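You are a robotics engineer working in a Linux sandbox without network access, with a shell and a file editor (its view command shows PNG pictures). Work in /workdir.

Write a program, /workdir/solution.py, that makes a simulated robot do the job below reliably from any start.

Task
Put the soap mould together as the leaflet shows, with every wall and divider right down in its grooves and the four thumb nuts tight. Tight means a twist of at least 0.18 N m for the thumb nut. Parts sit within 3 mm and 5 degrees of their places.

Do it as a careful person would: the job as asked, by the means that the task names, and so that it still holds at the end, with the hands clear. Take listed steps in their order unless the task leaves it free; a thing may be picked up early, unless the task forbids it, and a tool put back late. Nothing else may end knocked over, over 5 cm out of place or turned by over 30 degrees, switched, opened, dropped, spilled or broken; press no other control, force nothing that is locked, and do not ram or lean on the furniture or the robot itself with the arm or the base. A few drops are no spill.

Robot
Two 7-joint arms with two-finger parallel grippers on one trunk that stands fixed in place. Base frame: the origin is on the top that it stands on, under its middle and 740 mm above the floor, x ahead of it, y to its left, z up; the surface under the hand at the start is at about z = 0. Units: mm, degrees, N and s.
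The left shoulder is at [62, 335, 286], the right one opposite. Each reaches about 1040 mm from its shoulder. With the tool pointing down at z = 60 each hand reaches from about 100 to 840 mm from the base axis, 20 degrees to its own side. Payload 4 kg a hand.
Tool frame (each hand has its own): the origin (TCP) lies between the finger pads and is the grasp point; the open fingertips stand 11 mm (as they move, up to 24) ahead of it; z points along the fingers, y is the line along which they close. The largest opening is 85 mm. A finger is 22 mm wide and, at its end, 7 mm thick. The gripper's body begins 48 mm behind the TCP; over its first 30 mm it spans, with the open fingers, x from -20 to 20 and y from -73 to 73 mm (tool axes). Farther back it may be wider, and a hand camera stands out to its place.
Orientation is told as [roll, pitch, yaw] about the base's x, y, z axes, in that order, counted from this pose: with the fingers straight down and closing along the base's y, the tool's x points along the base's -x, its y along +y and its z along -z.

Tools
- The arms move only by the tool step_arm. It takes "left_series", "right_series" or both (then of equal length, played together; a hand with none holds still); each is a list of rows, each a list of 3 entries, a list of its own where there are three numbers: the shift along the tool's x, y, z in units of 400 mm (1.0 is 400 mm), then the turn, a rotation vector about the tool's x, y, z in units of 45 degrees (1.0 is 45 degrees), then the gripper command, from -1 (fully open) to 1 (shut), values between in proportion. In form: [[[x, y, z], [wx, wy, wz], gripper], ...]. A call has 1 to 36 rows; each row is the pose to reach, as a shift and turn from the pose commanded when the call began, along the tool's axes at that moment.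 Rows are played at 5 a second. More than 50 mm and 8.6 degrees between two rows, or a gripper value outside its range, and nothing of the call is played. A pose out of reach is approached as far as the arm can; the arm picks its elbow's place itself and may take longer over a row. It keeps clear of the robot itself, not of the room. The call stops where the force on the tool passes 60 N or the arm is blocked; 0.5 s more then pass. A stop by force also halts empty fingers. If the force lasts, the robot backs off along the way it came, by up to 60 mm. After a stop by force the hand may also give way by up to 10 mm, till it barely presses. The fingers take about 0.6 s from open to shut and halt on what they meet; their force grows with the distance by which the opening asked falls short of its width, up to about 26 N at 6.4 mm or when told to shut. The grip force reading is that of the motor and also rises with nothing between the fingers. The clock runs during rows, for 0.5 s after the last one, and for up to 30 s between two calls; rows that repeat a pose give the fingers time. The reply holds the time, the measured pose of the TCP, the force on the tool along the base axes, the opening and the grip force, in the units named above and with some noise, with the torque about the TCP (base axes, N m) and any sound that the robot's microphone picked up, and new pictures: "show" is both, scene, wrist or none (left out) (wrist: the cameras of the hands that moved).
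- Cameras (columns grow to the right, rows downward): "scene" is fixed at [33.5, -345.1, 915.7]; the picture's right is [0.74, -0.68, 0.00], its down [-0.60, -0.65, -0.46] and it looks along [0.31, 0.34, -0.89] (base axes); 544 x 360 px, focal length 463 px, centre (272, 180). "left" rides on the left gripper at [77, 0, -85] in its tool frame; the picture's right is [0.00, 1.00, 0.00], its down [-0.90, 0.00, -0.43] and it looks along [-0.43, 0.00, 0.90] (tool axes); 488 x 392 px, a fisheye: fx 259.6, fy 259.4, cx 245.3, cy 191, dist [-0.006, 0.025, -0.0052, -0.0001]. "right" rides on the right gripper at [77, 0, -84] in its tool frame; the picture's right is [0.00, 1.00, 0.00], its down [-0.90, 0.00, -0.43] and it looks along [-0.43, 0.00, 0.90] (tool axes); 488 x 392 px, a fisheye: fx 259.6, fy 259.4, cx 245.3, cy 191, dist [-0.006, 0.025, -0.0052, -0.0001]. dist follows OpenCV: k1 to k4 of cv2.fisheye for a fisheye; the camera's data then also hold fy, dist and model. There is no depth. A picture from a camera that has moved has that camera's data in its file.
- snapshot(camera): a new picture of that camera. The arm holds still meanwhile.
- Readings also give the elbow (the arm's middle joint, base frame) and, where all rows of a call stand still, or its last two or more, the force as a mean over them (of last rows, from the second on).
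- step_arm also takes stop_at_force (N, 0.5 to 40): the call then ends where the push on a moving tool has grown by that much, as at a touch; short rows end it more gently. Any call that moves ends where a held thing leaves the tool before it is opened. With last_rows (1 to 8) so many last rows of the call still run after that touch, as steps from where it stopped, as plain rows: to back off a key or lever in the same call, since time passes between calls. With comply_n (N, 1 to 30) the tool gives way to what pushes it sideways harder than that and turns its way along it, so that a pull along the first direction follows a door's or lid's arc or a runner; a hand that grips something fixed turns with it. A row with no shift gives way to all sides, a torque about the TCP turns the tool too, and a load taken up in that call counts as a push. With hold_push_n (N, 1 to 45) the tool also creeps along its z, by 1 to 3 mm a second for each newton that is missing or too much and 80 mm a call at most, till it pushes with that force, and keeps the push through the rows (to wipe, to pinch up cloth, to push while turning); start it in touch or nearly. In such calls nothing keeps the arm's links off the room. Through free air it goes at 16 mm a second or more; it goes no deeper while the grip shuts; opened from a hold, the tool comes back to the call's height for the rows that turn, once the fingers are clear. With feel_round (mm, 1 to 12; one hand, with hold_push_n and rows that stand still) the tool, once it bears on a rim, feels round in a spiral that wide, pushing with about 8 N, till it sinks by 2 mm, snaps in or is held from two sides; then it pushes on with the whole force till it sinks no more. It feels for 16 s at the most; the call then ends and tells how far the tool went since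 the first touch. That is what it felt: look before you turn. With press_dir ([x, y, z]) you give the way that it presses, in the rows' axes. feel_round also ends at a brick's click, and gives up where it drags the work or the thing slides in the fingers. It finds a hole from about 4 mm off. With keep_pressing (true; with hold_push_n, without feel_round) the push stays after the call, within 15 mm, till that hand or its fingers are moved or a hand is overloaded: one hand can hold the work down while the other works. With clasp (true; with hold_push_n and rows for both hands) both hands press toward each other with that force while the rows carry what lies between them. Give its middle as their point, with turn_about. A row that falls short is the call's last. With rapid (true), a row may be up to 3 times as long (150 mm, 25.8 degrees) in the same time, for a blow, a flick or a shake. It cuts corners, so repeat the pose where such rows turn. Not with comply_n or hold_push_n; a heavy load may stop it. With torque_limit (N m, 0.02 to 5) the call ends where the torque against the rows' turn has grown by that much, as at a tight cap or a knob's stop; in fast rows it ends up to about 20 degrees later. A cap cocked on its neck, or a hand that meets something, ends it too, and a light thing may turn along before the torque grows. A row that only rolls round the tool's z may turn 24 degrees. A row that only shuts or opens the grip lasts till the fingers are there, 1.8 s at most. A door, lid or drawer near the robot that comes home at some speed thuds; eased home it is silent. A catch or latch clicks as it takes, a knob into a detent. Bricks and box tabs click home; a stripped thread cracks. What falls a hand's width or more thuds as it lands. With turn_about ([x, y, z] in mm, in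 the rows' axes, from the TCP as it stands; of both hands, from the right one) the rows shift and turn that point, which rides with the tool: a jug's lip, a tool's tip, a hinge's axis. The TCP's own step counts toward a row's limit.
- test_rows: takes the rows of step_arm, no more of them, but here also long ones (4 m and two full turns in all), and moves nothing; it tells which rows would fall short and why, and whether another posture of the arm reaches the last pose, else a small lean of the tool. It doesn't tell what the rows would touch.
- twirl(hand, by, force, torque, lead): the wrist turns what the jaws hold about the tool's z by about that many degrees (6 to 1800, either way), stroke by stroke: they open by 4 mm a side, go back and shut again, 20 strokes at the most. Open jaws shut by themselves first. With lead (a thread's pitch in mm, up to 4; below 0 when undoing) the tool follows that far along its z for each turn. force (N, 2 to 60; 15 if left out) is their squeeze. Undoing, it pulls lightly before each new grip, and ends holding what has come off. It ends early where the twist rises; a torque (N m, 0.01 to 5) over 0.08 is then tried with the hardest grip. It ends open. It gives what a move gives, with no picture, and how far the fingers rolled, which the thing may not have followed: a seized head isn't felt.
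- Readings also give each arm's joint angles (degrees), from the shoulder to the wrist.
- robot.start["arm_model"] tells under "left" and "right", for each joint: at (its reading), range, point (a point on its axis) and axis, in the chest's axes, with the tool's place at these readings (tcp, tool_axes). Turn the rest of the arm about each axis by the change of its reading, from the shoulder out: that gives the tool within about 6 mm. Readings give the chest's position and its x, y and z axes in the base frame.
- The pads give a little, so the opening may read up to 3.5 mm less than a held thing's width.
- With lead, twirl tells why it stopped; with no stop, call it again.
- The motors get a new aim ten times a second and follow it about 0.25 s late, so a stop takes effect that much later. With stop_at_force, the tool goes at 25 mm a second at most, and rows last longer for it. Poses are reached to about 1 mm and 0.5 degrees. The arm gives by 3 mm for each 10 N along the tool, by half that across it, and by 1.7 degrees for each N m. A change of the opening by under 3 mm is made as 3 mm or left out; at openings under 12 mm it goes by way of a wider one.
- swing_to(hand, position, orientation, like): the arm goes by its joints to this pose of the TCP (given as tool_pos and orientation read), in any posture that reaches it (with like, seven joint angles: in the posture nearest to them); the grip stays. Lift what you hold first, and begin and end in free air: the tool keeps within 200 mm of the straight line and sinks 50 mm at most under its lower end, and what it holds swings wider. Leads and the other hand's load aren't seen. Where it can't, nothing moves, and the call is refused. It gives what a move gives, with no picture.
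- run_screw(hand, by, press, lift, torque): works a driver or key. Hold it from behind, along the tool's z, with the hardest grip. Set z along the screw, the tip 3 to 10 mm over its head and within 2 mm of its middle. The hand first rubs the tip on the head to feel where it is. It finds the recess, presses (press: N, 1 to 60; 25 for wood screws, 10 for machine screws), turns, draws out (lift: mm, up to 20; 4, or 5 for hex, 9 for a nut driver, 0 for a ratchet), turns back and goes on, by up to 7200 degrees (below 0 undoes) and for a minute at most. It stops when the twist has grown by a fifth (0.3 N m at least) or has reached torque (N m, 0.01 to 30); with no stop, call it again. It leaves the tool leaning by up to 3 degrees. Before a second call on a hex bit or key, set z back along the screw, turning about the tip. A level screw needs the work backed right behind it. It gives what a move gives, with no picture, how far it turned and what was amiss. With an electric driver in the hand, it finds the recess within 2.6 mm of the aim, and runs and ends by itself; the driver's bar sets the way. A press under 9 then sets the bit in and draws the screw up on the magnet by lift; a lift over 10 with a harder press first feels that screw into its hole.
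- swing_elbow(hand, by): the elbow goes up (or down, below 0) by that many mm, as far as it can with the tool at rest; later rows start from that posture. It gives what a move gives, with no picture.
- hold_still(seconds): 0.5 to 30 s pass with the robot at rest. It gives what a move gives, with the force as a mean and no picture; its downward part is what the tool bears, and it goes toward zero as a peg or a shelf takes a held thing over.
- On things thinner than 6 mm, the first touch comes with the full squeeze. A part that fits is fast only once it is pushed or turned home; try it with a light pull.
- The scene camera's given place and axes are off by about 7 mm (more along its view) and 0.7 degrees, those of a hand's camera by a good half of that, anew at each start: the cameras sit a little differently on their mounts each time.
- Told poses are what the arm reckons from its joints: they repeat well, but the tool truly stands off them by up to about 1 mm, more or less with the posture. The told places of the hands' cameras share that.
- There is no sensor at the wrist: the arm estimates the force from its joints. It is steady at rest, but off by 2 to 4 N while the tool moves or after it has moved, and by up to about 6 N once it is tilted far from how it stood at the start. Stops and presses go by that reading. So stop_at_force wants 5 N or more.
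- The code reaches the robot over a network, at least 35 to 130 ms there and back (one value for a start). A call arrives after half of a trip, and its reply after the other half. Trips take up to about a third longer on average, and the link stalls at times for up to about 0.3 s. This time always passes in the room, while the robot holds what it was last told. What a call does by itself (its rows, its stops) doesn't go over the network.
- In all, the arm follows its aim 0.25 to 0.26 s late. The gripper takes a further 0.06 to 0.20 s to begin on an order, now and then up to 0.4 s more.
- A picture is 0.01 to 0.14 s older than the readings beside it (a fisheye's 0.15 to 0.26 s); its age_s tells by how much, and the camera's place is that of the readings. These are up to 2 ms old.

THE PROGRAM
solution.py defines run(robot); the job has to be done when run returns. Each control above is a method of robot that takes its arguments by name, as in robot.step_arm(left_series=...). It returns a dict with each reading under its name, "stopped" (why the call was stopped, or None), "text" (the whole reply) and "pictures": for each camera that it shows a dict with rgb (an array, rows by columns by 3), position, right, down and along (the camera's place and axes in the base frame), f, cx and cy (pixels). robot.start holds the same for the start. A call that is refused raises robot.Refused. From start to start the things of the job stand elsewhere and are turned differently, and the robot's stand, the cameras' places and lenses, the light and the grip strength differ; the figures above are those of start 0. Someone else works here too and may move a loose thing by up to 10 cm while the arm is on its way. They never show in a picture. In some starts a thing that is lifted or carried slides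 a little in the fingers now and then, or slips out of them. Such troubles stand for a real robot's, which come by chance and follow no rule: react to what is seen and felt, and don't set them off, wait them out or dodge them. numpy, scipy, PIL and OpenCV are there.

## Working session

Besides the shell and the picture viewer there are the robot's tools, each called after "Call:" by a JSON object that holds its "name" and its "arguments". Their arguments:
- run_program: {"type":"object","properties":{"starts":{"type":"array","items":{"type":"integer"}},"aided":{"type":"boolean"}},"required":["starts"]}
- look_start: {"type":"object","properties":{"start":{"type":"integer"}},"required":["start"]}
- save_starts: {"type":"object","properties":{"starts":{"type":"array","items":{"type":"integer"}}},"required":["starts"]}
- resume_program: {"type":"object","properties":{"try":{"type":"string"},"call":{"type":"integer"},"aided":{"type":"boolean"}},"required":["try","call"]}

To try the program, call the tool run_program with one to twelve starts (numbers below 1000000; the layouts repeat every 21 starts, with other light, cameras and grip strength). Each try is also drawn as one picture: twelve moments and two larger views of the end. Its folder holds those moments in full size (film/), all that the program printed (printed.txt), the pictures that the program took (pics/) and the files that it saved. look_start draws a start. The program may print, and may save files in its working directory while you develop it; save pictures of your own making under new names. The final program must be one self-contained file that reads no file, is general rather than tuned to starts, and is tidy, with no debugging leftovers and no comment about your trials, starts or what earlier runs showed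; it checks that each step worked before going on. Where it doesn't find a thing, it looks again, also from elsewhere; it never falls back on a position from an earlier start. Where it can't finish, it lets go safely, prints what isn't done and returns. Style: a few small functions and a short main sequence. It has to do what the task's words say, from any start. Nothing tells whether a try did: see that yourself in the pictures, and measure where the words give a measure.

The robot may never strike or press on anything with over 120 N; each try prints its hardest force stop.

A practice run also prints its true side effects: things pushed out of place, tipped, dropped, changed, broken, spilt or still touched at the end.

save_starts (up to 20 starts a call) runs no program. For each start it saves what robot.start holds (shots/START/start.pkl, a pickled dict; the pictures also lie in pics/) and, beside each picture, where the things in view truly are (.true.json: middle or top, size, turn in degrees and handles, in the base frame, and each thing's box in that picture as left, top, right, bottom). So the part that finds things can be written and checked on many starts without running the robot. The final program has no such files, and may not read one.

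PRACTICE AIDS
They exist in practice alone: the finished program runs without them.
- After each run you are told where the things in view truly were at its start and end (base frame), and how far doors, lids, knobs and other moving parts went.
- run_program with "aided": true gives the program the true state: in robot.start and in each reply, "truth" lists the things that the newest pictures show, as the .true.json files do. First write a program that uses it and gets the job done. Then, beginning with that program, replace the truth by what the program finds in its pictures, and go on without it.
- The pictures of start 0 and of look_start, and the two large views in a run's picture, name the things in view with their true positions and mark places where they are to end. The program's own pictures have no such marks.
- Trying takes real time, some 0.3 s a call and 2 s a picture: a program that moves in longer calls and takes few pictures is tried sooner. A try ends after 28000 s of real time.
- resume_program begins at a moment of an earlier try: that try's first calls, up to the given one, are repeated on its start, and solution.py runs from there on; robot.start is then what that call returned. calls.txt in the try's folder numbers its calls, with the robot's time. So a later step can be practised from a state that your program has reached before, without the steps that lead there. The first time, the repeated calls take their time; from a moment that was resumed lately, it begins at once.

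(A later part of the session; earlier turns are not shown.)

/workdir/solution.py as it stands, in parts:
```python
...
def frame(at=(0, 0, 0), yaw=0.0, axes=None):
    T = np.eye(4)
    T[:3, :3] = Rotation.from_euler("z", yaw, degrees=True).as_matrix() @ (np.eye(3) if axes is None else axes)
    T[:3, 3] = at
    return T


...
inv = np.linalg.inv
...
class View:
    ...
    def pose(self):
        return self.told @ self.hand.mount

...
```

View /workdir/v/t.png

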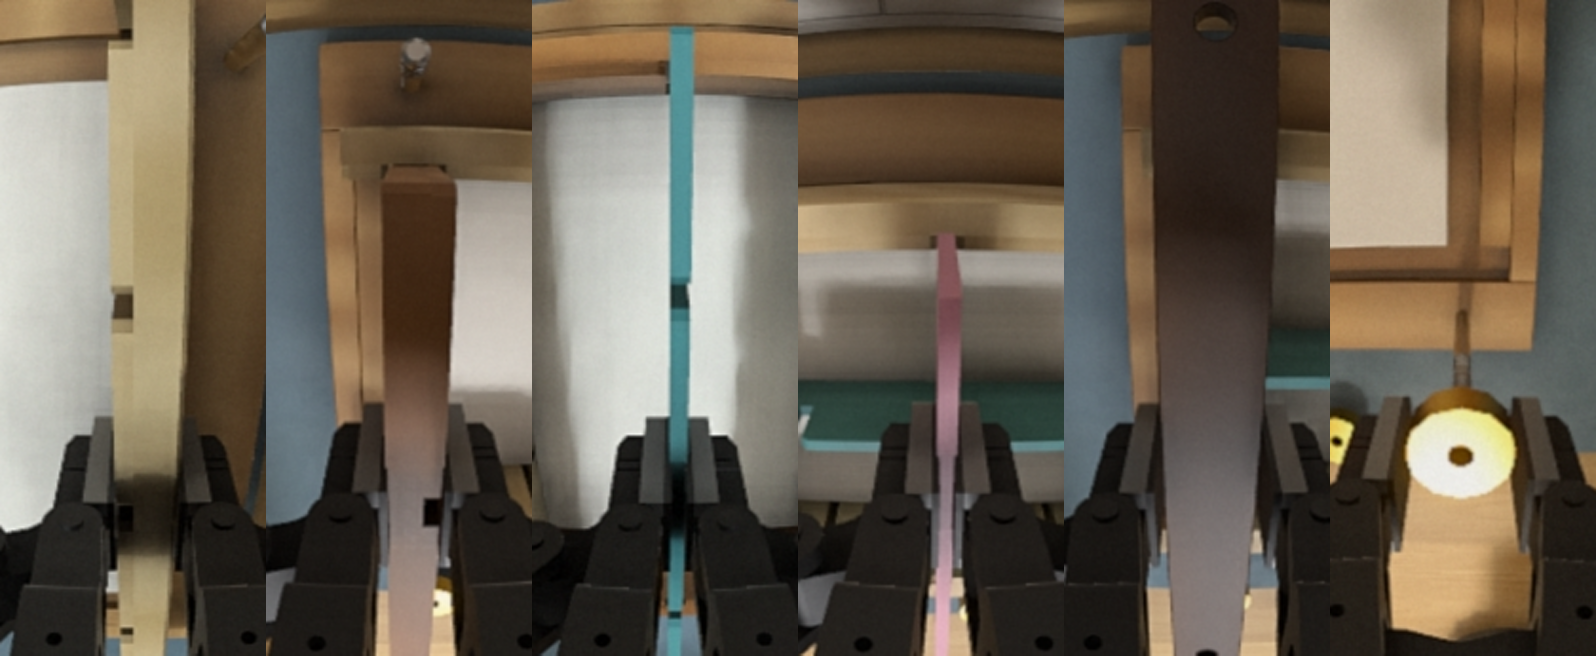

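```bash
mkdir -p /workdir/src; cd /workdir; cat > src/a_geometry.py <<'E'
"""Assembles the soap mould: walls, dividers, clamp bars and thumb nuts, in the leaflet's order.

Lengths are in mm and angles in degrees. A pose is a 4 x 4 matrix in the robot's base frame.
"""
from functools import cached_property
from itertools import product

import cv2
import numpy as np
from numpy.linalg import inv, norm
from scipy.spatial.transform import Rotation

BOARD_Z, RIM_Z, ROD_Z = 9.0, 27.0, 97.0
CARRY_Z = 165.0
DOWN = np.diag([-1.0, 1.0, -1.0, 1.0])
RANDOM = np.random.default_rng(0)


# ---------------------------------------------------------------- poses

def twist(d):
    """The pose (or poses) given by a shift and a rotation vector."""
    d = np.asarray(d, float)
    T = np.tile(np.eye(4), d.shape[:-1] + (1, 1))
    T[..., :3, :3] = Rotation.from_rotvec(d[..., 3:].reshape(-1, 3), degrees=True).as_matrix().reshape(T[..., :3, :3].shape)
    T[..., :3, 3] = d[..., :3]
    return T


def untwist(T):
    return np.r_[T[:3, 3], Rotation.from_matrix(T[:3, :3]).as_rotvec(degrees=True)]


def at(x=0.0, y=0.0, z=0.0, yaw=0.0):
    return twist([x, y, z, 0, 0, yaw])


def turned(x=0.0, y=0.0, z=0.0):
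    return twist([0, 0, 0, x, y, z])


def apply(T, points):
    return np.asarray(points) @ T[..., :3, :3].swapaxes(-1, -2) + (T[:3, 3] if T.ndim == 2 else T[:, None, :3, 3])


def heading(T):
    return np.degrees(np.arctan2(T[1, 0], T[0, 0]))


def tilt(T):
    return np.degrees(np.arccos(np.clip(T[2, 2], -1, 1)))


def distance(A, B):
    return norm(A[:3, 3] - B[:3, 3])


def raised(T, height):
    return at(z=max(0.0, height - T[2, 3])) @ T


E
cat > dev/hand2.py <<'E'
class Hand:
    def __init__(self, robot, side):
        self.robot, self.side = robot, side
        self.sense = 1 if side == "left" else -1
        self.shoulder = np.add(robot.start["chest position"], robot.start["arm_model"][side]["point"][1])
        self.mount, self.width = np.eye(4), 85.0
        self.read(robot.start)

    def read(self, reply):
        self.pose = at(*reply[self.side + "_tool_pos"]) @ DOWN
        self.pose[:3, :3] = Rotation.from_euler("xyz", reply[self.side + "_orientation"], degrees=True).as_matrix() @ DOWN[:3, :3]
        self.opening, self.aim, self.reply = reply[self.side + "_width"], self.pose, reply
        return reply["stopped"]

    def rows(self, poses, widths=None):
        rows, last = [], np.zeros(3)
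        for T, width in zip(poses, widths or [self.width] * len(poses)):
            shift, turn = np.split(untwist(inv(self.aim) @ T), 2)
            last = min(turn, turn - 360 * turn / (norm(turn) + 1e-9), key=lambda t: norm(t - last))
            rows.append([list(shift / 400), list(last / 45), 1 - 2 * width / 85])
        return {self.side + "_series": rows}

    def play(self, poses, **options):
        for i in range(0, len(poses), 36):
            if self.read(self.robot.step_arm(**self.rows(poses[i:i + 36]), **options)):
                return False
            lag = untwist(inv(self.pose) @ poses[i:i + 36][-1])
            if norm(lag) > 4:
                return False
            self.aim = self.pose @ twist(0.7 * lag)
        return True

    def wrist(self, T):
        return apply(T, [0, 0, -309.5]) - self.shoulder

    def roll(self, T):
        """How far the wrist is rolled from the middle of its range, where the camera faces outward."""
        x, y, _ = self.wrist(T)
        middle = 10 * self.sense - 5
        return (np.degrees(np.arctan2(y, x)) - heading(inv(twist(np.r_[0, 0, 0, lean(T)])) @ T @ DOWN) - middle) % 360 - 180 + middle

    def course(self, T):
        x, y, _ = self.wrist(T)
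        return np.r_[T[:3, 3], lean(T), np.degrees(np.arctan2(y, x)) + 180 - self.roll(T)]

    def path(self, poses, step=45.0):
        out = []
        for a, b in zip(map(self.course, poses), map(self.course, poses[1:])):
            d = b - a
            if norm(d) > 1e-6:
                n = int(np.ceil(max(norm(d[:3]) / step, (norm(d[3:6]) + abs(d[6])) / 8.2)))
                out += [twist(c[:6]) @ turned(z=c[6]) @ DOWN for c in np.linspace(a, b, n + 1)[1:]]
        return out or [poses[-1]]

    def move(self, *goals, step=45.0, **options):
        return self.play(self.path([self.aim, *goals], step), **options)

    def travel(self, goal, height=CARRY_Z):
        return self.move(raised(self.aim, height), raised(goal, height), goal)


def lean(T):
    axis = np.cross([0, 0, -1], T[:3, 2])
    return axis / (norm(axis) + 1e-12) * tilt(T @ DOWN)
E
cat > dev/t4.py <<'E'
import pickle,os
np.set_printoptions(suppress=True,linewidth=200,precision=2)
LOG=[]
def snap(h,tag):
    r=h.robot.snapshot(camera=h.side)
    h.read(h.robot.hold_still(seconds=0.5)) if tag=='never' else None
    LOG.append(dict(tag=tag,pic=r['pictures'][h.side],tool=h.pose,opening=h.opening,side=h.side,truth=r.get('truth'),t=h.reply['t']))
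def over(x,y,z,yaw,lead=12):
    return at(x,y,z,yaw)@at(77-(z+85-RIM_Z)*np.tan(np.radians(lead)))@DOWN
def run(robot):
  try:
    L,R=Hand(robot,'left'),Hand(robot,'right')
    b=[t for t in robot.start['truth'] if t['name']=='mould base'][0]['centre']
    LOG.append(dict(tag='start',truth=robot.start['truth']))
    def go(h,T,tag,rest=0):
        ok=h.travel(T)
        e=untwist(inv(T)@h.pose)
        for k in range(rest): h.play([T])
        print(tag,h.side,ok,e,untwist(inv(T)@h.pose),'roll %.0f j7 %.0f'%(h.roll(h.pose),h.sense*h.reply[h.side+'_joint angles'][6]),h.reply['t']); snap(h,tag)
    for h,st in ((L,((400,120),(250,210),(400,300),(250,390),(400,480))),(R,((250,30),(400,-60),(250,-150),(400,-240),(250,-330)))):
        for x,y in st: go(h,at(x,y,280,180)@DOWN,'survey')
    for h in (R,L):
        for yaw,dx,dy,z in ((180,0,-70*-h.sense*-1,190),(180,0,70*h.sense,150),(90,50,0,150),(20,0,0,190))[::1]:
            go(h,over(b[0]+dx,b[1]+dy,z,yaw*h.sense if yaw>20 else (20 if h is L else -10)),'cal',1)
            if z==150: 
                h.play([h.aim]); snap(h,'again')
        go(h,at(380,480 if h is L else -330,280,180)@DOWN,'park')
    n=int(os.getcwd().split('start')[-1])
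    if n%3==0:
        h=L; h.travel(at(400,200,250,60)@DOWN)
        for name,goal in (('long',at(420,150,250,290)@DOWN@turned(y=15)),('back',at(400,200,250,60)@DOWN)):
            try: print(name,h.robot.test_rows(**h.rows(h.path([h.aim,goal])[4::5]))['text'][:100],h.move(goal),h.reply['t'])
            except robot.Refused as e: print(name,'refused',e)
        T=h.aim
        for dz in (0,0.06):
            try:
                poses=[T@at(z=dz*i,yaw=-23*i) for i in [*range(1,13),12,12,*range(11,-1,-1),0,0]]
                print('stroke',dz,h.read(robot.step_arm(**h.rows(poses,[0]*12+[40]*14+[0]*2))),h.reply['t'],untwist(inv(T)@h.pose))
            except robot.Refused as e: print('stroke refused',dz,e)
  finally:
    pickle.dump(LOG,open('log.pkl','wb')); print(' '*1600)
E
cat src/a_geometry.py dev/hand2.py dev/t4.py > solution.py; python3 -c "
import pickle,solution as s,numpy as np
class R: start=pickle.load(open('shots/0/start.pkl','rb'))
for side in ('left','right'):
    h=s.Hand(R,side); print(h.shoulder,h.roll(h.pose),h.course(h.pose)); p=h.path([h.aim,s.at(400,120,280,180)@s.DOWN]); print(len(p),[round(s.heading(T@s.DOWN)) for T in p]); print(np.round(h.rows(p)[side+'_series'][-1][1],2))
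"
```

```text
[ 61.6 335.1 285.8] 146.80695553595 [453.3  79.2 322.4   0.   -0.1   0.    0. ]
22 [8, 16, 25, 33, 41, 49, 57, 65, 74, 82, 90, 98, 106, 115, 123, 131, 139, 147, 155, 164, 172, 180]
[-0.  0. -4.]
[  56.7 -334.4  285.8] -162.0888552035858 [ 402.3 -222.7  280.     0.     0.     0.   360. ]
22 [-8, -16, -25, -33, -41, -49, -57, -65, -74, -82, -90, -98, -106, -115, -123, -131, -139, -147, -155, -164, -172, 180]
[0. 0. 4.]
```

```bash
cd /workdir; sed -i 's/yaw=-23\*i/yaw=-21.5*i/' dev/t4.py; cat src/a_geometry.py dev/hand2.py dev/t4.py > solution.py
```

```text
(no output)
```

Call:
{"name": "run_program", "arguments": {"starts": [0,2,3,4,6,7,9,14,18,19], "aided": true}}

```text
start 0: the program ran to its end; ended at 108 s after 63 calls; force stops 0; side effects: none; picture: runs/010_start0/film.png
truly, at the start (base frame, mm): mould base middle [405.0, 139.0, 53.0], turned -89.0 degrees; long wall middle [372.0, 369.0, 34.0], turned 1.0 degrees; end wall middle [301.0, -152.0, 34.0], turned -179.0 degrees; clamp bar middle [360.0, -259.0, 25.0], turned -89.0 degrees; long wall middle [373.0, 315.0, 34.0], turned 1.0 degrees; end wall middle [457.0, -150.0, 34.0], turned 1.0 degrees; clamp bar middle [361.0, -313.0, 25.0], turned -89.0 degrees; long divider middle [371.0, 424.0, 30.0], turned 1.0 degrees; short divider middle [306.0, -207.0, 30.0], turned 1.0 degrees; short divider middle [454.0, -205.0, 30.0], turned 1.0 degrees; short divider middle [340.0, 478.0, 30.0], turned 1.0 degrees; thumb nut middle [208.0, 270.0, 13.0], turned 98.0 degrees; thumb nut middle [249.0, 177.0, 17.0], turned -89.0 degrees; thumb nut middle [255.0, 129.0, 17.0], turned 116.0 degrees; thumb nut middle [251.0, 47.0, 17.0], turned -89.0 degrees; mould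 leaflet middle [649.0, 119.0, 133.0], turned -91.0 degrees
truly, at the end (base frame, mm): mould base middle [405.0, 139.0, 53.0], turned -89.0 degrees; long wall middle [372.0, 369.0, 34.0], turned 1.0 degrees; end wall middle [301.0, -152.0, 34.0], turned -179.0 degrees; clamp bar middle [360.0, -259.0, 25.0], turned -89.0 degrees; long wall middle [373.0, 315.0, 34.0], turned 1.0 degrees; end wall middle [457.0, -150.0, 34.0], turned 1.0 degrees; clamp bar middle [361.0, -313.0, 25.0], turned -89.0 degrees; long divider middle [371.0, 424.0, 30.0], turned 1.0 degrees; short divider middle [306.0, -207.0, 30.0], turned 1.0 degrees; short divider middle [454.0, -205.0, 30.0], turned 1.0 degrees; short divider middle [340.0, 478.0, 30.0], turned 1.0 degrees; thumb nut middle [208.0, 270.0, 13.0], turned 98.0 degrees; thumb nut middle [249.0, 177.0, 17.0], turned -89.0 degrees; thumb nut middle [255.0, 129.0, 17.0], turned 116.0 degrees; thumb nut middle [251.0, 47.0, 17.0], turned -89.0 degrees; mould board middle [376.0, 94.0, 11.0], turned -89.0 degrees
.   -0.2 ] [ 0.04  0.11  0.5  -0.2   0.   -0.1 ] roll -119 j7 -90 44.0
park right True [-0.4  0.  -0.9  0.2  0.1  0.1] [-0.4  0.  -0.9  0.2  0.1  0.1] roll 1 j7 5 49.0
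cal left True [ 0.79 -1.3   0.3  -0.1  -0.1  -0.  ] [ 0.09 -0.3   0.4  -0.1  -0.1  -0.  ] roll -40 j7 -26 54.1
cal left True [ 0.19 -0.7  -0.5   0.1   0.1  -0.  ] [-0.21 -0.1  -0.5   0.2   0.2   0.1 ] roll -22 j7 -7 56.7
cal left True [ 0.69 -0.1   0.6  -0.2   0.1  -0.1 ] [ 0.49 -0.1   0.2  -0.1   0.1  -0.2 ] roll 67 j7 73 61.8
cal left True [-0.15  0.47 -0.3   0.2  -0.2  -0.1 ] [-0.23  0.12 -0.4  -0.2   0.   -0.  ] roll 133 j7 130 66.4
park left True [ 0.2  0.5 -0.5 -0.1  0.2  0. ] [ 0.2  0.5 -0.5 -0.1  0.2  0. ] roll 25 j7 31 71.1
long every row is in reach True 81.6
back every row is in reach True 88.4
stroke 0 None 98.2 [-0.42  0.3  -0.09 -0.36  0.2   0.  ]
stroke 0.06 None 107.7 [-0.02 -0.62  0.31  0.34 -0.1  -0.1 ]

start 2: the program ran to its end; ended at 66 s after 56 calls; force stops 0; side effects: none; picture: runs/010_start2/film.png
truly, at the start (base frame, mm): mould base middle [410.0, 140.0, 53.0], turned -90.0 degrees; long wall middle [383.0, 357.0, 34.0], turned -177.0 degrees; end wall middle [302.0, -150.0, 34.0], turned 180.0 degrees; clamp bar middle [360.0, -258.0, 25.0], turned -90.0 degrees; long wall middle [380.0, 316.0, 34.0], turned 0.0 degrees; end wall middle [458.0, -150.0, 34.0], turned 0.0 degrees; clamp bar middle [360.0, -312.0, 25.0], turned -90.0 degrees; long divider middle [380.0, 425.0, 30.0], turned 0.0 degrees; short divider middle [306.0, -205.0, 30.0], turned 0.0 degrees; short divider middle [454.0, -205.0, 30.0], turned 0.0 degrees; short divider middle [350.0, 480.0, 30.0], turned 0.0 degrees; thumb nut middle [255.0, 245.0, 17.0], turned -90.0 degrees; thumb nut middle [255.0, 180.0, 17.0], turned -90.0 degrees; thumb nut middle [255.0, 115.0, 17.0], turned -90.0 degrees; thumb nut middle [255.0, 50.0, 17.0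], turned -90.0 degrees; mould leaflet middle [651.0, 76.0, 133.0], turned -90.0 degrees
truly, at the end (base frame, mm): mould base middle [410.0, 140.0, 53.0], turned -90.0 degrees; long wall middle [383.0, 357.0, 34.0], turned -177.0 degrees; end wall middle [302.0, -150.0, 34.0], turned 180.0 degrees; clamp bar middle [360.0, -258.0, 25.0], turned -90.0 degrees; long wall middle [380.0, 316.0, 34.0], turned 0.0 degrees; end wall middle [458.0, -150.0, 34.0], turned 0.0 degrees; clamp bar middle [360.0, -312.0, 25.0], turned -90.0 degrees; long divider middle [380.0, 425.0, 30.0], turned 0.0 degrees; short divider middle [306.0, -205.0, 30.0], turned 0.0 degrees; short divider middle [454.0, -205.0, 30.0], turned 0.0 degrees; short divider middle [350.0, 480.0, 30.0], turned 0.0 degrees; thumb nut middle [255.0, 245.0, 17.0], turned -90.0 degrees; thumb nut middle [255.0, 180.0, 17.0], turned -90.0 degrees; thumb nut middle [255.0, 115.0, 17.0], turned -90.0 degrees; thumb nut middle [255.0, 50.0, 17.0], turned -90.0 degrees; blue t-shirt middle [161.0, 672.0, 37.0], its own corners (two of the hem, then the upper outer ends) [[143.0, 630.0, 8.0], [148.0, 696.0, 7.0], [143.0, 763.0, 7.0], [204.0, 617.0, 7.0]], the middle of its top edge [171.0, 711.0, 42.0], 20% lying open
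 0.    0.    0.  ] roll 52 j7 72 31.9
cal right True [-0.01  0.5   0.3   0.3  -0.2   0.  ] [-0.01  0.4   0.3   0.2  -0.2   0.1 ] roll -42 j7 -17 36.6
cal right True [ 0.38  0.36 -0.3  -0.2  -0.2  -0.  ] [ 0.16 -0.32  0.   -0.2  -0.2   0.2 ] roll -118 j7 -89 40.9
park right True [-0.1  0.6 -0.9 -0.   0.2  0.1] [-0.1  0.6 -0.9 -0.   0.2  0.1] roll 1 j7 6 45.7
cal left True [-1.01 -0.3   0.7   0.    0.    0.1 ] [-1.01 -0.3   0.6   0.1   0.    0.1 ] roll -39 j7 -29 49.8
cal left True [-0.41 -1.2  -0.1   0.    0.    0.1 ] [ 0.79  0.   -0.6   0.    0.    0.2 ] roll -21 j7 -9 52.2
cal left True [-0.21  0.4   0.6   0.1  -0.1  -0.3 ] [ 0.29  0.   -0.3   0.1  -0.1   0.2 ] roll 68 j7 70 57.0
cal left True [-0.01  0.1  -0.5   0.1  -0.1  -0.1 ] [-0.07 -0.03  0.4   0.1  -0.1  -0.3 ] roll 133 j7 127 61.2
park left True [ 0.5 -0.4 -0.1 -0.2  0.1  0.1] [ 0.5 -0.4 -0.1 -0.2  0.1  0.1] roll 25 j7 29 65.8

start 3: the program ran to its end; ended at 108 s after 63 calls; force stops 0; side effects: none; picture: runs/010_start3/film.png
truly, at the start (base frame, mm): mould base middle [310.0, 140.0, 53.0], turned -90.0 degrees; long wall middle [280.0, 370.0, 34.0], turned 0.0 degrees; end wall middle [202.0, -150.0, 34.0], turned 180.0 degrees; clamp bar middle [260.0, -258.0, 25.0], turned -90.0 degrees; long wall middle [280.0, 316.0, 34.0], turned 0.0 degrees; end wall middle [358.0, -150.0, 34.0], turned 0.0 degrees; clamp bar middle [260.0, -312.0, 25.0], turned -90.0 degrees; long divider middle [280.0, 425.0, 30.0], turned 0.0 degrees; short divider middle [206.0, -205.0, 30.0], turned 0.0 degrees; short divider middle [354.0, -205.0, 30.0], turned 0.0 degrees; short divider middle [250.0, 480.0, 30.0], turned 0.0 degrees; thumb nut middle [121.0, 259.0, 12.0], turned 93.0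 degrees; thumb nut middle [142.0, 208.0, 17.0], turned -108.0 degrees; thumb nut middle [121.0, 117.0, 12.0], turned 85.0 degrees; thumb nut middle [132.0, 57.0, 17.0], turned 22.0 degrees; mould leaflet middle [548.0, 163.0, 133.0], turned -90.0 degrees
truly, at the end (base frame, mm): mould base middle [310.0, 140.0, 53.0], turned -90.0 degrees; long wall middle [280.0, 370.0, 34.0], turned 0.0 degrees; end wall middle [202.0, -150.0, 34.0], turned 180.0 degrees; clamp bar middle [260.0, -258.0, 25.0], turned -90.0 degrees; long wall middle [280.0, 316.0, 34.0], turned 0.0 degrees; end wall middle [358.0, -150.0, 34.0], turned 0.0 degrees; clamp bar middle [260.0, -312.0, 25.0], turned -90.0 degrees; long divider middle [280.0, 425.0, 30.0], turned 0.0 degrees; short divider middle [206.0, -205.0, 30.0], turned 0.0 degrees; short divider middle [354.0, -205.0, 30.0], turned 0.0 degrees; short divider middle [250.0, 480.0, 30.0], turned 0.0 degrees; thumb nut middle [121.0, 259.0, 12.0], turned 93.0 degrees; thumb nut middle [142.0, 208.0, 17.0], turned -108.0 degrees; thumb nut middle [121.0, 117.0, 12.0], turned 85.0 degrees; thumb nut middle [132.0, 57.0, 17.0], turned 22.0 degrees; mould leaflet middle [548.0, 163.0, 133.0], turned -90.0 degrees
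3  -0.2 ] [-0.26 -0.44 -0.7  -0.1   0.3  -0.2 ] roll -111 j7 -76 44.5
park right True [-0.1  0.5 -0.1  0.3  0.2  0.2] [-0.1  0.5 -0.1  0.3  0.2  0.2] roll 1 j7 6 49.5
cal left True [ 0.39 -1.2   0.5   0.2   0.   -0.  ] [ 0.29 -0.6   0.5   0.2   0.    0.1 ] roll -50 j7 -47 53.7
cal left True [-0.11  0.5  -0.1   0.2   0.   -0.  ] [-0.11  0.4  -0.1   0.2   0.   -0.  ] roll -30 j7 -26 57.2
cal left True [ 0.79 -0.3   0.   -0.3   0.1   0.1 ] [ 0.59 -0.1  -0.2  -0.2   0.1   0.  ] roll 62 j7 63 62.2
cal left True [ 0.36  0.55  0.4   0.2  -0.3   0.  ] [ 0.33  0.33  0.2   0.2  -0.2  -0.1 ] roll 125 j7 122 66.7
park left True [-0.4 -0.1 -0.1 -0.2  0.  -0. ] [-0.4 -0.1 -0.1 -0.2  0.  -0. ] roll 25 j7 29 71.4
long every row is in reach True 82.0
back every row is in reach True 88.7
stroke 0 None 98.6 [ 0.26  0.01  0.09 -0.03  0.23 -0.13]
stroke 0.06 None 108.1 [ 0.07 -0.11  0.19 -0.13 -0.07  0.07]

start 4: the program ran to its end; ended at 69 s after 56 calls; force stops 0; side effects: none; picture: runs/010_start4/film.png
truly, at the start (base frame, mm): mould base middle [310.0, 140.0, 53.0], turned -90.0 degrees; long wall middle [264.0, 379.0, 34.0], turned 6.0 degrees; end wall middle [202.0, -150.0, 34.0], turned 180.0 degrees; clamp bar middle [260.0, -258.0, 25.0], turned -90.0 degrees; long wall middle [280.0, 316.0, 34.0], turned 0.0 degrees; end wall middle [358.0, -150.0, 34.0], turned 0.0 degrees; clamp bar middle [260.0, -312.0, 25.0], turned -90.0 degrees; long divider middle [280.0, 425.0, 30.0], turned 0.0 degrees; short divider middle [206.0, -205.0, 30.0], turned 0.0 degrees; short divider middle [354.0, -205.0, 30.0], turned 0.0 degrees; short divider middle [250.0, 480.0, 30.0], turned 0.0 degrees; thumb nut middle [155.0, 245.0, 17.0], turned -90.0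 degrees; thumb nut middle [122.0, 184.0, 12.0], turned 131.0 degrees; thumb nut middle [170.0, 118.0, 17.0], turned -102.0 degrees; thumb nut middle [131.0, 58.0, 17.0], turned 27.0 degrees; mould leaflet middle [545.0, 95.0, 133.0], turned -90.0 degrees
truly, at the end (base frame, mm): mould base middle [310.0, 140.0, 53.0], turned -90.0 degrees; long wall middle [264.0, 379.0, 34.0], turned 6.0 degrees; end wall middle [202.0, -150.0, 34.0], turned 180.0 degrees; clamp bar middle [260.0, -258.0, 25.0], turned -90.0 degrees; long wall middle [280.0, 316.0, 34.0], turned 0.0 degrees; end wall middle [358.0, -150.0, 34.0], turned 0.0 degrees; clamp bar middle [260.0, -312.0, 25.0], turned -90.0 degrees; long divider middle [280.0, 425.0, 30.0], turned 0.0 degrees; short divider middle [206.0, -205.0, 30.0], turned 0.0 degrees; short divider middle [354.0, -205.0, 30.0], turned 0.0 degrees; short divider middle [250.0, 480.0, 30.0], turned 0.0 degrees; thumb nut middle [155.0, 245.0, 17.0], turned -90.0 degrees; thumb nut middle [122.0, 184.0, 12.0], turned 131.0 degrees; thumb nut middle [170.0, 118.0, 17.0], turned -102.0 degrees; thumb nut middle [131.0, 58.0, 17.0], turned 27.0 degrees; blue t-shirt middle [61.0, 672.0, 37.0], its own corners (two of the hem, then the upper outer ends) [[43.0, 630.0, 8.0], [48.0, 696.0, 7.0], [43.0, 763.0, 7.0], [104.0, 617.0, 7.0]], the middle of its top edge [71.0, 711.0, 42.0], 20% lying open
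0.1   0.1  -0.3   0.  ] roll 61 j7 86 33.1
cal right True [-0.11  0.5   0.5   0.1   0.    0.2 ] [0.19 0.   0.5  0.   0.   0.3 ] roll -34 j7 -0 38.0
cal right True [ 0.25 -0.43  0.   -0.2   0.   -0.2 ] [ 0.13 -0.51 -0.2  -0.2   0.   -0.1 ] roll -111 j7 -72 42.6
park right True [ 0.2  0.3 -1.4  0.1  0.2  0.1] [ 0.2  0.3 -1.4  0.1  0.2  0.1] roll 1 j7 13 47.4
cal left True [ 1.59 -1.1  -0.6  -0.1   0.   -0.  ] [ 0.09  0.5  -0.5  -0.1  -0.   -0.  ] roll -50 j7 -43 52.3
cal left True [ 0.49  0.    0.4  -0.1   0.   -0.  ] [ 0.49  0.    0.4  -0.1  -0.   -0.  ] roll -30 j7 -23 54.9
cal left True [-0.31  0.7  -0.3   0.1  -0.3   0.1 ] [ 0.39  0.1  -0.5   0.1  -0.3   0.  ] roll 61 j7 66 59.7
cal left True [-0.71  0.27 -0.6   0.3  -0.3   0.  ] [ 0.38 -0.4  -0.5  -0.2   0.   -0.2 ] roll 125 j7 124 63.9
park left True [-0.4 -1.1  1.  -0.5 -0.   0.1] [-0.4 -1.1  1.  -0.5 -0.   0.1] roll 25 j7 32 68.7

start 6: the program ran to its end; ended at 110 s after 63 calls; force stops 0; side effects: none; picture: runs/010_start6/film.png
truly, at the start (base frame, mm): mould base middle [401.0, 146.0, 53.0], turned 92.0 degrees; long wall middle [380.0, 370.0, 34.0], turned 0.0 degrees; end wall middle [302.0, -150.0, 34.0], turned 180.0 degrees; clamp bar middle [360.0, -258.0, 25.0], turned -90.0 degrees; long wall middle [380.0, 316.0, 34.0], turned 0.0 degrees; end wall middle [458.0, -150.0, 34.0], turned 0.0 degrees; clamp bar middle [360.0, -312.0, 25.0], turned -90.0 degrees; long divider middle [380.0, 425.0, 30.0], turned 0.0 degrees; short divider middle [306.0, -205.0, 30.0], turned 0.0 degrees; short divider middle [454.0, -205.0, 30.0], turned 0.0 degrees; short divider middle [350.0, 480.0, 30.0], turned 0.0 degrees; thumb nut middle [235.0, 238.0, 17.0], turned 12.0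 degrees; thumb nut middle [255.0, 180.0, 17.0], turned -90.0 degrees; thumb nut middle [233.0, 131.0, 17.0], turned 163.0 degrees; thumb nut middle [255.0, 50.0, 17.0], turned -90.0 degrees; mould leaflet middle [645.0, 95.0, 133.0], turned -90.0 degrees
truly, at the end (base frame, mm): mould base middle [401.0, 146.0, 53.0], turned 92.0 degrees; long wall middle [380.0, 370.0, 34.0], turned 0.0 degrees; end wall middle [302.0, -150.0, 34.0], turned 180.0 degrees; clamp bar middle [360.0, -258.0, 25.0], turned -90.0 degrees; long wall middle [380.0, 316.0, 34.0], turned 0.0 degrees; end wall middle [458.0, -150.0, 34.0], turned 0.0 degrees; clamp bar middle [360.0, -312.0, 25.0], turned -90.0 degrees; long divider middle [380.0, 425.0, 30.0], turned 0.0 degrees; short divider middle [306.0, -205.0, 30.0], turned 0.0 degrees; short divider middle [454.0, -205.0, 30.0], turned 0.0 degrees; short divider middle [350.0, 480.0, 30.0], turned 0.0 degrees; thumb nut middle [235.0, 238.0, 17.0], turned 12.0 degrees; thumb nut middle [255.0, 180.0, 17.0], turned -90.0 degrees; thumb nut middle [233.0, 131.0, 17.0], turned 163.0 degrees; thumb nut middle [255.0, 50.0, 17.0], turned -90.0 degrees; mould board middle [380.0, 95.0, 11.0], turned -90.0 degrees
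  -0.2 ] [ 0.02  0.01 -0.1  -0.3  -0.2  -0.  ] roll -118 j7 -89 46.1
park right True [-1.2  0.1 -1.  -0.2 -0.2  0.2] [-1.2  0.1 -1.  -0.2 -0.2  0.2] roll 1 j7 5 51.2
cal left True [ 0.09 -1.6  -0.5   0.    0.   -0.1 ] [ 0.09 -0.1   0.6   0.    0.   -0.1 ] roll -39 j7 -33 56.3
cal left True [-0.41 -0.9   0.   -0.   -0.1  -0.1 ] [-0.01  0.2   0.2   0.    0.   -0.1 ] roll -21 j7 -14 58.9
cal left True [ 0.19  0.2   0.4   0.1  -0.2   0.5 ] [ 0.69  0.1   0.1   0.1  -0.1   0.3 ] roll 68 j7 67 64.0
cal left True [-0.2   0.03 -0.4   0.3  -0.    0.  ] [-0.39 -0.04 -0.6   0.3  -0.   -0.2 ] roll 133 j7 125 68.6
park left True [-0.3 -0.5 -0.7 -0.1  0.2 -0.3] [-0.3 -0.5 -0.7 -0.1  0.2 -0.3] roll 24 j7 28 73.3
long every row is in reach True 84.0
back every row is in reach True 90.7
stroke 0 None 100.5 [-0.3   0.45 -0.2  -0.13  0.07 -0.06]
stroke 0.06 None 110.3 [ 0.42 -0.31  0.1  -0.03  0.07 -0.06]

start 7: the program ran to its end; ended at 76 s after 56 calls; force stops 0; side effects: none; picture: runs/010_start7/film.png
truly, at the start (base frame, mm): mould base middle [403.0, 141.0, 53.0], turned -90.0 degrees; long wall middle [372.0, 371.0, 34.0], turned 0.0 degrees; end wall middle [297.0, -149.0, 34.0], turned -180.0 degrees; clamp bar middle [356.0, -257.0, 25.0], turned -90.0 degrees; long wall middle [372.0, 317.0, 34.0], turned 0.0 degrees; end wall middle [453.0, -148.0, 34.0], turned 0.0 degrees; clamp bar middle [356.0, -311.0, 25.0], turned -90.0 degrees; long divider middle [372.0, 426.0, 30.0], turned 0.0 degrees; short divider middle [302.0, -204.0, 30.0], turned 0.0 degrees; short divider middle [450.0, -203.0, 30.0], turned 0.0 degrees; short divider middle [341.0, 481.0, 30.0], turned 0.0 degrees; thumb nut middle [226.0, 245.0, 17.0], turned 124.0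 degrees; thumb nut middle [248.0, 180.0, 17.0], turned -90.0 degrees; thumb nut middle [231.0, 111.0, 17.0], turned -177.0 degrees; thumb nut middle [249.0, 50.0, 17.0], turned -90.0 degrees; mould leaflet middle [645.0, 82.0, 133.0], turned -89.0 degrees
truly, at the end (base frame, mm): mould base middle [403.0, 141.0, 53.0], turned -90.0 degrees; long wall middle [372.0, 371.0, 34.0], turned 0.0 degrees; end wall middle [297.0, -149.0, 34.0], turned -180.0 degrees; clamp bar middle [356.0, -257.0, 25.0], turned -90.0 degrees; long wall middle [372.0, 317.0, 34.0], turned 0.0 degrees; end wall middle [453.0, -148.0, 34.0], turned 0.0 degrees; clamp bar middle [356.0, -311.0, 25.0], turned -90.0 degrees; long divider middle [372.0, 426.0, 30.0], turned 0.0 degrees; short divider middle [302.0, -204.0, 30.0], turned 0.0 degrees; short divider middle [450.0, -203.0, 30.0], turned 0.0 degrees; short divider middle [341.0, 481.0, 30.0], turned 0.0 degrees; thumb nut middle [226.0, 245.0, 17.0], turned 124.0 degrees; thumb nut middle [248.0, 180.0, 17.0], turned -90.0 degrees; thumb nut middle [231.0, 111.0, 17.0], turned -177.0 degrees; thumb nut middle [249.0, 50.0, 17.0], turned -90.0 degrees; blue t-shirt middle [161.0, 672.0, 37.0], its own corners (two of the hem, then the upper outer ends) [[143.0, 630.0, 8.0], [148.0, 696.0, 7.0], [143.0, 763.0, 7.0], [204.0, 617.0, 7.0]], the middle of its top edge [171.0, 711.0, 42.0], 20% lying open
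0.1   0.1   0.1 ] roll 53 j7 68 37.4
cal right True [-0.61  0.2   0.2   0.1  -0.1  -0.1 ] [ 0.29  0.3   0.4   0.1  -0.1   0.  ] roll -42 j7 -19 42.6
cal right True [-0.32  0.38  0.1  -0.1  -0.1   0.1 ] [-0.3   0.48 -0.1  -0.1  -0.1  -0.  ] roll -118 j7 -90 47.6
park right True [-0.4  0.3 -0.2  0.2 -0.1  0.2] [-0.4  0.3 -0.2  0.2 -0.1  0.2] roll 1 j7 4 52.7
cal left True [-1.51  0.1  -0.4  -0.2  -0.1  -0.2 ] [-0.21  0.   -0.1  -0.2  -0.1   0.3 ] roll -39 j7 -32 57.1
cal left True [ 0.09 -1.1  -0.2  -0.2  -0.1   0.3 ] [-0.41  0.2   0.    0.1  -0.   -0.1 ] roll -22 j7 -13 60.7
cal left True [ 0.09  0.2  -0.7   0.1  -0.1   0.  ] [ 0.09  0.3  -0.9   0.1  -0.   -0.1 ] roll 67 j7 67 65.9
cal left True [-0.19 -0.29  0.8   0.2  -0.1   0.2 ] [-0.1  -0.25  0.7   0.2  -0.2   0.2 ] roll 133 j7 126 71.5
park left True [ 0.3 -0.1 -1.  -0.1 -0.  -0. ] [ 0.3 -0.1 -1.  -0.1 -0.  -0. ] roll 24 j7 29 76.3

start 9: the program ran to its end; ended at 110 s after 63 calls; force stops 0; side effects: none; picture: runs/010_start9/film.png
truly, at the start (base frame, mm): mould base middle [408.0, 134.0, 53.0], turned -91.0 degrees; long wall middle [381.0, 365.0, 34.0], turned -1.0 degrees; end wall middle [297.0, -154.0, 34.0], turned 179.0 degrees; clamp bar middle [353.0, -263.0, 25.0], turned -91.0 degrees; long wall middle [381.0, 311.0, 34.0], turned -1.0 degrees; end wall middle [453.0, -156.0, 34.0], turned -1.0 degrees; clamp bar middle [352.0, -317.0, 25.0], turned -91.0 degrees; long divider middle [382.0, 420.0, 30.0], turned -1.0 degrees; short divider middle [300.0, -209.0, 30.0], turned -1.0 degrees; short divider middle [448.0, -211.0, 30.0], turned -1.0 degrees; short divider middle [353.0, 475.0, 30.0], turned -1.0 degrees; thumb nut middle [222.0, 254.0, 12.0], turned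 145.0 degrees; thumb nut middle [234.0, 161.0, 17.0], turned 52.0 degrees; thumb nut middle [213.0, 91.0, 13.0], turned -85.0 degrees; thumb nut middle [252.0, 46.0, 17.0], turned -91.0 degrees; mould leaflet middle [645.0, 95.0, 133.0], turned -90.0 degrees
truly, at the end (base frame, mm): mould base middle [408.0, 134.0, 53.0], turned -91.0 degrees; long wall middle [381.0, 365.0, 34.0], turned -1.0 degrees; end wall middle [297.0, -154.0, 34.0], turned 179.0 degrees; clamp bar middle [353.0, -263.0, 25.0], turned -91.0 degrees; long wall middle [381.0, 311.0, 34.0], turned -1.0 degrees; end wall middle [453.0, -156.0, 34.0], turned -1.0 degrees; clamp bar middle [352.0, -317.0, 25.0], turned -91.0 degrees; long divider middle [382.0, 420.0, 30.0], turned -1.0 degrees; short divider middle [300.0, -209.0, 30.0], turned -1.0 degrees; short divider middle [448.0, -211.0, 30.0], turned -1.0 degrees; short divider middle [353.0, 475.0, 30.0], turned -1.0 degrees; thumb nut middle [222.0, 254.0, 12.0], turned 145.0 degrees; thumb nut middle [234.0, 161.0, 17.0], turned 52.0 degrees; thumb nut middle [213.0, 91.0, 13.0], turned -85.0 degrees; thumb nut middle [252.0, 46.0, 17.0], turned -91.0 degrees; mould board middle [378.0, 90.0, 11.0], turned -91.0 degrees
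   0.2  -0.4 ] [-0.65  0.23  0.2  -0.1  -0.2  -0.1 ] roll -119 j7 -90 46.4
park right True [-0.8  0.6 -0.1  0.  -0.1 -0. ] [-0.8  0.6 -0.1  0.  -0.1 -0. ] roll 1 j7 5 51.4
cal left True [ 0.49 -1.5  -0.5   0.1  -0.   -0.  ] [ 0.49  0.6  -0.4   0.1  -0.   -0.  ] roll -40 j7 -36 56.5
cal left True [-0.01 -0.3   0.3   0.    0.   -0.  ] [-0.11  0.    0.4   0.1  -0.   -0.  ] roll -23 j7 -17 59.0
cal left True [0.29 0.1  0.1  0.   0.   0.1 ] [ 0.09  0.3  -0.3   0.1   0.    0.1 ] roll 67 j7 63 64.1
cal left True [-0.2   0.03  0.2   0.3  -0.   -0.2 ] [-0.29 -0.01 -0.1  -0.1  -0.1  -0.1 ] roll 132 j7 119 68.6
park left True [-0.3 -1.   0.6  0.   0.  -0.2] [-0.3 -1.   0.6  0.   0.  -0.2] roll 24 j7 27 73.5
long every row is in reach True 83.9
back every row is in reach True 90.7
stroke 0 None 100.5 [ 0.03 -0.15 -0.07 -0.06  0.17  0.01]
stroke 0.06 None 110.0 [ 0.44 -0.04  0.23 -0.06 -0.13  0.11]

start 14: the program ran to its end; ended at 73 s after 56 calls; force stops 0; side effects: none; picture: runs/010_start14/film.png
truly, at the start (base frame, mm): mould base middle [405.0, 144.0, 53.0], turned -91.0 degrees; long wall middle [380.0, 375.0, 34.0], turned -1.0 degrees; end wall middle [291.0, -143.0, 34.0], turned 179.0 degrees; clamp bar middle [347.0, -253.0, 25.0], turned -91.0 degrees; long wall middle [379.0, 321.0, 34.0], turned -1.0 degrees; end wall middle [447.0, -147.0, 34.0], turned -1.0 degrees; clamp bar middle [346.0, -307.0, 25.0], turned -91.0 degrees; long divider middle [381.0, 430.0, 30.0], turned -1.0 degrees; short divider middle [294.0, -198.0, 30.0], turned -1.0 degrees; short divider middle [442.0, -202.0, 30.0], turned -1.0 degrees; short divider middle [352.0, 485.0, 30.0], turned -1.0 degrees; thumb nut middle [259.0, 234.0, 17.0], turned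 1.0 degrees; thumb nut middle [251.0, 187.0, 17.0], turned -91.0 degrees; thumb nut middle [235.0, 116.0, 17.0], turned -83.0 degrees; thumb nut middle [213.0, 60.0, 10.0], turned 131.0 degrees; mould leaflet middle [647.0, 117.0, 133.0], turned -90.0 degrees
truly, at the end (base frame, mm): mould base middle [405.0, 144.0, 53.0], turned -91.0 degrees; long wall middle [380.0, 375.0, 34.0], turned -1.0 degrees; end wall middle [291.0, -143.0, 34.0], turned 179.0 degrees; clamp bar middle [347.0, -253.0, 25.0], turned -91.0 degrees; long wall middle [379.0, 321.0, 34.0], turned -1.0 degrees; end wall middle [447.0, -147.0, 34.0], turned -1.0 degrees; clamp bar middle [346.0, -307.0, 25.0], turned -91.0 degrees; long divider middle [381.0, 430.0, 30.0], turned -1.0 degrees; short divider middle [294.0, -198.0, 30.0], turned -1.0 degrees; short divider middle [442.0, -202.0, 30.0], turned -1.0 degrees; short divider middle [352.0, 485.0, 30.0], turned -1.0 degrees; thumb nut middle [259.0, 234.0, 17.0], turned 1.0 degrees; thumb nut middle [251.0, 187.0, 17.0], turned -91.0 degrees; thumb nut middle [235.0, 116.0, 17.0], turned -83.0 degrees; thumb nut middle [213.0, 60.0, 10.0], turned 131.0 degrees; blue t-shirt middle [161.0, 672.0, 37.0], its own corners (two of the hem, then the upper outer ends) [[143.0, 630.0, 8.0], [148.0, 696.0, 7.0], [143.0, 763.0, 7.0], [204.0, 617.0, 7.0]], the middle of its top edge [171.0, 711.0, 42.0], 20% lying open
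0.3  -0.2  -0.2 ] roll 52 j7 70 34.5
cal right True [-0.01  0.9  -0.6   0.1   0.    0.2 ] [ 0.09  0.9   0.3   0.1  -0.   -0.2 ] roll -42 j7 -17 40.0
cal right True [ 0.3  -0.14  0.5  -0.1  -0.3  -0.  ] [ 0.32 -0.04  0.2  -0.1  -0.3   0.2 ] roll -118 j7 -90 44.9
park right True [-0.3  0.  -1.2 -0.   0.1  0.1] [-0.3  0.  -1.2 -0.   0.1  0.1] roll 1 j7 5 50.2
cal left True [-1.61  0.8   0.    0.2  -0.1  -0.1 ] [-0.51 -0.9   0.2   0.1  -0.1  -0.2 ] roll -39 j7 -32 54.7
cal left True [-0.01 -0.1   1.1   0.   -0.2   0.3 ] [ 0.09  0.    0.9   0.   -0.1   0.3 ] roll -21 j7 -12 57.5
cal left True [-0.51 -0.2  -0.5   0.1  -0.2   0.1 ] [-0.21  0.   -0.7   0.2  -0.1   0.1 ] roll 68 j7 68 62.9
cal left True [-0.36  0.18  0.3   0.3  -0.1  -0.3 ] [-0.04 -0.13 -0.2  -0.1   0.1   0.1 ] roll 134 j7 126 67.5
park left True [-0.8 -0.5  0.2 -0.2  0.  -0.3] [-0.8 -0.5  0.2 -0.2  0.  -0.3] roll 24 j7 28 72.3

start 18: the program ran to its end; ended at 108 s after 63 calls; force stops 0; side effects: none; picture: runs/010_start18/film.png
truly, at the start (base frame, mm): mould base middle [310.0, 140.0, 53.0], turned -90.0 degrees; long wall middle [280.0, 370.0, 34.0], turned 0.0 degrees; end wall middle [202.0, -150.0, 34.0], turned 180.0 degrees; clamp bar middle [260.0, -258.0, 25.0], turned -90.0 degrees; long wall middle [280.0, 316.0, 34.0], turned 0.0 degrees; end wall middle [358.0, -150.0, 34.0], turned 0.0 degrees; clamp bar middle [260.0, -312.0, 25.0], turned -90.0 degrees; long divider middle [280.0, 425.0, 30.0], turned 0.0 degrees; short divider middle [206.0, -205.0, 30.0], turned 0.0 degrees; short divider middle [354.0, -205.0, 30.0], turned 0.0 degrees; short divider middle [250.0, 480.0, 30.0], turned 0.0 degrees; thumb nut middle [121.0, 232.0, 12.0], turned 50.0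 degrees; thumb nut middle [155.0, 180.0, 17.0], turned -90.0 degrees; thumb nut middle [121.0, 120.0, 10.0], turned 23.0 degrees; thumb nut middle [155.0, 50.0, 17.0], turned -90.0 degrees; mould leaflet middle [545.0, 95.0, 133.0], turned -90.0 degrees
truly, at the end (base frame, mm): mould base middle [310.0, 140.0, 53.0], turned -90.0 degrees; long wall middle [280.0, 370.0, 34.0], turned 0.0 degrees; end wall middle [202.0, -150.0, 34.0], turned 180.0 degrees; clamp bar middle [260.0, -258.0, 25.0], turned -90.0 degrees; long wall middle [280.0, 316.0, 34.0], turned 0.0 degrees; end wall middle [358.0, -150.0, 34.0], turned 0.0 degrees; clamp bar middle [260.0, -312.0, 25.0], turned -90.0 degrees; long divider middle [280.0, 425.0, 30.0], turned 0.0 degrees; short divider middle [206.0, -205.0, 30.0], turned 0.0 degrees; short divider middle [354.0, -205.0, 30.0], turned 0.0 degrees; short divider middle [250.0, 480.0, 30.0], turned 0.0 degrees; thumb nut middle [121.0, 232.0, 12.0], turned 50.0 degrees; thumb nut middle [155.0, 180.0, 17.0], turned -90.0 degrees; thumb nut middle [121.0, 120.0, 10.0], turned 23.0 degrees; thumb nut middle [155.0, 50.0, 17.0], turned -90.0 degrees; mould leaflet middle [545.0, 95.0, 133.0], turned -90.0 degrees
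   0.   -0.3 ] [ 0.11  0.51  0.1  -0.2   0.    0.  ] roll -111 j7 -72 43.9
park right True [-1.3  1.1 -0.2  0.3  0.1  0.5] [-1.3  1.1 -0.2  0.3  0.1  0.5] roll 1 j7 13 49.0
cal left True [ 0.59 -1.6   0.2   0.    0.   -0.  ] [0.19 0.4  0.1  0.   0.   0.  ] roll -50 j7 -38 54.1
cal left True [-0.81 -1.1  -0.3  -0.   -0.1  -0.  ] [ 0.09 -0.2   0.1   0.    0.    0.  ] roll -30 j7 -20 56.8
cal left True [-0.21  0.1   1.1  -0.   -0.1  -0.  ] [-0.01  0.1   0.6   0.1  -0.   -0.1 ] roll 61 j7 72 62.0
cal left True [ 0.16 -0.37 -0.3  -0.1   0.1   0.1 ] [ 0.12 -0.28 -0.3  -0.1   0.1   0.  ] roll 125 j7 129 66.5
park left True [-0.4  0.   0.3  0.1  0.1 -0.1] [-0.4  0.   0.3  0.1  0.1 -0.1] roll 25 j7 34 71.6
long every row is in reach True 82.1
back every row is in reach True 88.9
stroke 0 None 98.8 [-0.17  0.05 -0.26 -0.2   0.03 -0.13]
stroke 0.06 None 108.3 [ 0.37 -0.03  0.54 -0.    0.13  0.27]

start 19: the program ran to its end; ended at 71 s after 56 calls; force stops 0; side effects: none; picture: runs/010_start19/film.png
truly, at the start (base frame, mm): mould base middle [404.0, 146.0, 53.0], turned -90.0 degrees; long wall middle [373.0, 376.0, 34.0], turned 0.0 degrees; end wall middle [298.0, -145.0, 34.0], turned -180.0 degrees; clamp bar middle [357.0, -252.0, 25.0], turned -90.0 degrees; long wall middle [373.0, 322.0, 34.0], turned 0.0 degrees; end wall middle [454.0, -144.0, 34.0], turned 0.0 degrees; clamp bar middle [357.0, -306.0, 25.0], turned -90.0 degrees; long divider middle [372.0, 431.0, 30.0], turned 0.0 degrees; short divider middle [302.0, -200.0, 30.0], turned 0.0 degrees; short divider middle [450.0, -199.0, 30.0], turned 0.0 degrees; short divider middle [342.0, 486.0, 30.0], turned 0.0 degrees; thumb nut middle [249.0, 250.0, 17.0], turned -90.0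 degrees; thumb nut middle [249.0, 185.0, 17.0], turned -90.0 degrees; thumb nut middle [253.0, 138.0, 17.0], turned -158.0 degrees; thumb nut middle [250.0, 55.0, 17.0], turned -90.0 degrees; mould board middle [375.0, 101.0, 11.0], turned -90.0 degrees
truly, at the end (base frame, mm): mould base middle [404.0, 146.0, 53.0], turned -90.0 degrees; long wall middle [373.0, 376.0, 34.0], turned 0.0 degrees; end wall middle [298.0, -145.0, 34.0], turned -180.0 degrees; clamp bar middle [357.0, -252.0, 25.0], turned -90.0 degrees; long wall middle [373.0, 322.0, 34.0], turned 0.0 degrees; end wall middle [454.0, -144.0, 34.0], turned 0.0 degrees; clamp bar middle [357.0, -306.0, 25.0], turned -90.0 degrees; long divider middle [372.0, 431.0, 30.0], turned 0.0 degrees; short divider middle [302.0, -200.0, 30.0], turned 0.0 degrees; short divider middle [450.0, -199.0, 30.0], turned 0.0 degrees; short divider middle [342.0, 486.0, 30.0], turned 0.0 degrees; thumb nut middle [249.0, 250.0, 17.0], turned -90.0 degrees; thumb nut middle [249.0, 185.0, 17.0], turned -90.0 degrees; thumb nut middle [253.0, 138.0, 17.0], turned -158.0 degrees; thumb nut middle [250.0, 55.0, 17.0], turned -90.0 degrees; blue t-shirt middle [160.0, 672.0, 37.0], its own corners (two of the hem, then the upper outer ends) [[142.0, 630.0, 8.0], [147.0, 696.0, 7.0], [143.0, 763.0, 7.0], [204.0, 617.0, 7.0]], the middle of its top edge [171.0, 711.0, 42.0], 20% lying open
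0.1  -0.1  -0.1  -0.1 ] roll 53 j7 68 34.4
cal right True [0.09 0.4  0.   0.1  0.1  0.2 ] [-0.21  0.2   0.    0.1   0.1   0.3 ] roll -41 j7 -19 39.4
cal right True [ 0.85 -0.44  0.5  -0.2   0.   -0.2 ] [-0.53 -0.8  -0.1  -0.3  -0.1  -0.  ] roll -118 j7 -91 44.0
park right True [-0.5  0.5 -0.5  0.2  0.4 -0. ] [-0.5  0.5 -0.5  0.2  0.4 -0. ] roll 1 j7 3 48.9
cal left True [ 1.29 -1.1  -0.8  -0.1  -0.   -0.  ] [ 0.19  0.2  -0.6  -0.1  -0.    0.1 ] roll -39 j7 -35 54.0
cal left True [-0.11  0.    0.3  -0.2  -0.1   0.1 ] [-0.11  0.2   0.2  -0.1  -0.    0.1 ] roll -21 j7 -16 56.5
cal left True [-0.41  0.4   0.2  -0.   -0.2  -0.3 ] [-0.41  0.4  -0.3   0.1  -0.2  -0.4 ] roll 68 j7 63 61.6
cal left True [ 0.12  0.04 -0.2   0.1   0.1   0.1 ] [ 0.09 -0.19 -0.4   0.2   0.1   0.1 ] roll 134 j7 121 66.2
park left True [ 0.7 -0.2 -0.1 -0.1 -0.2 -0.1] [ 0.7 -0.2 -0.1 -0.1 -0.2 -0.1] roll 24 j7 27 70.9
```

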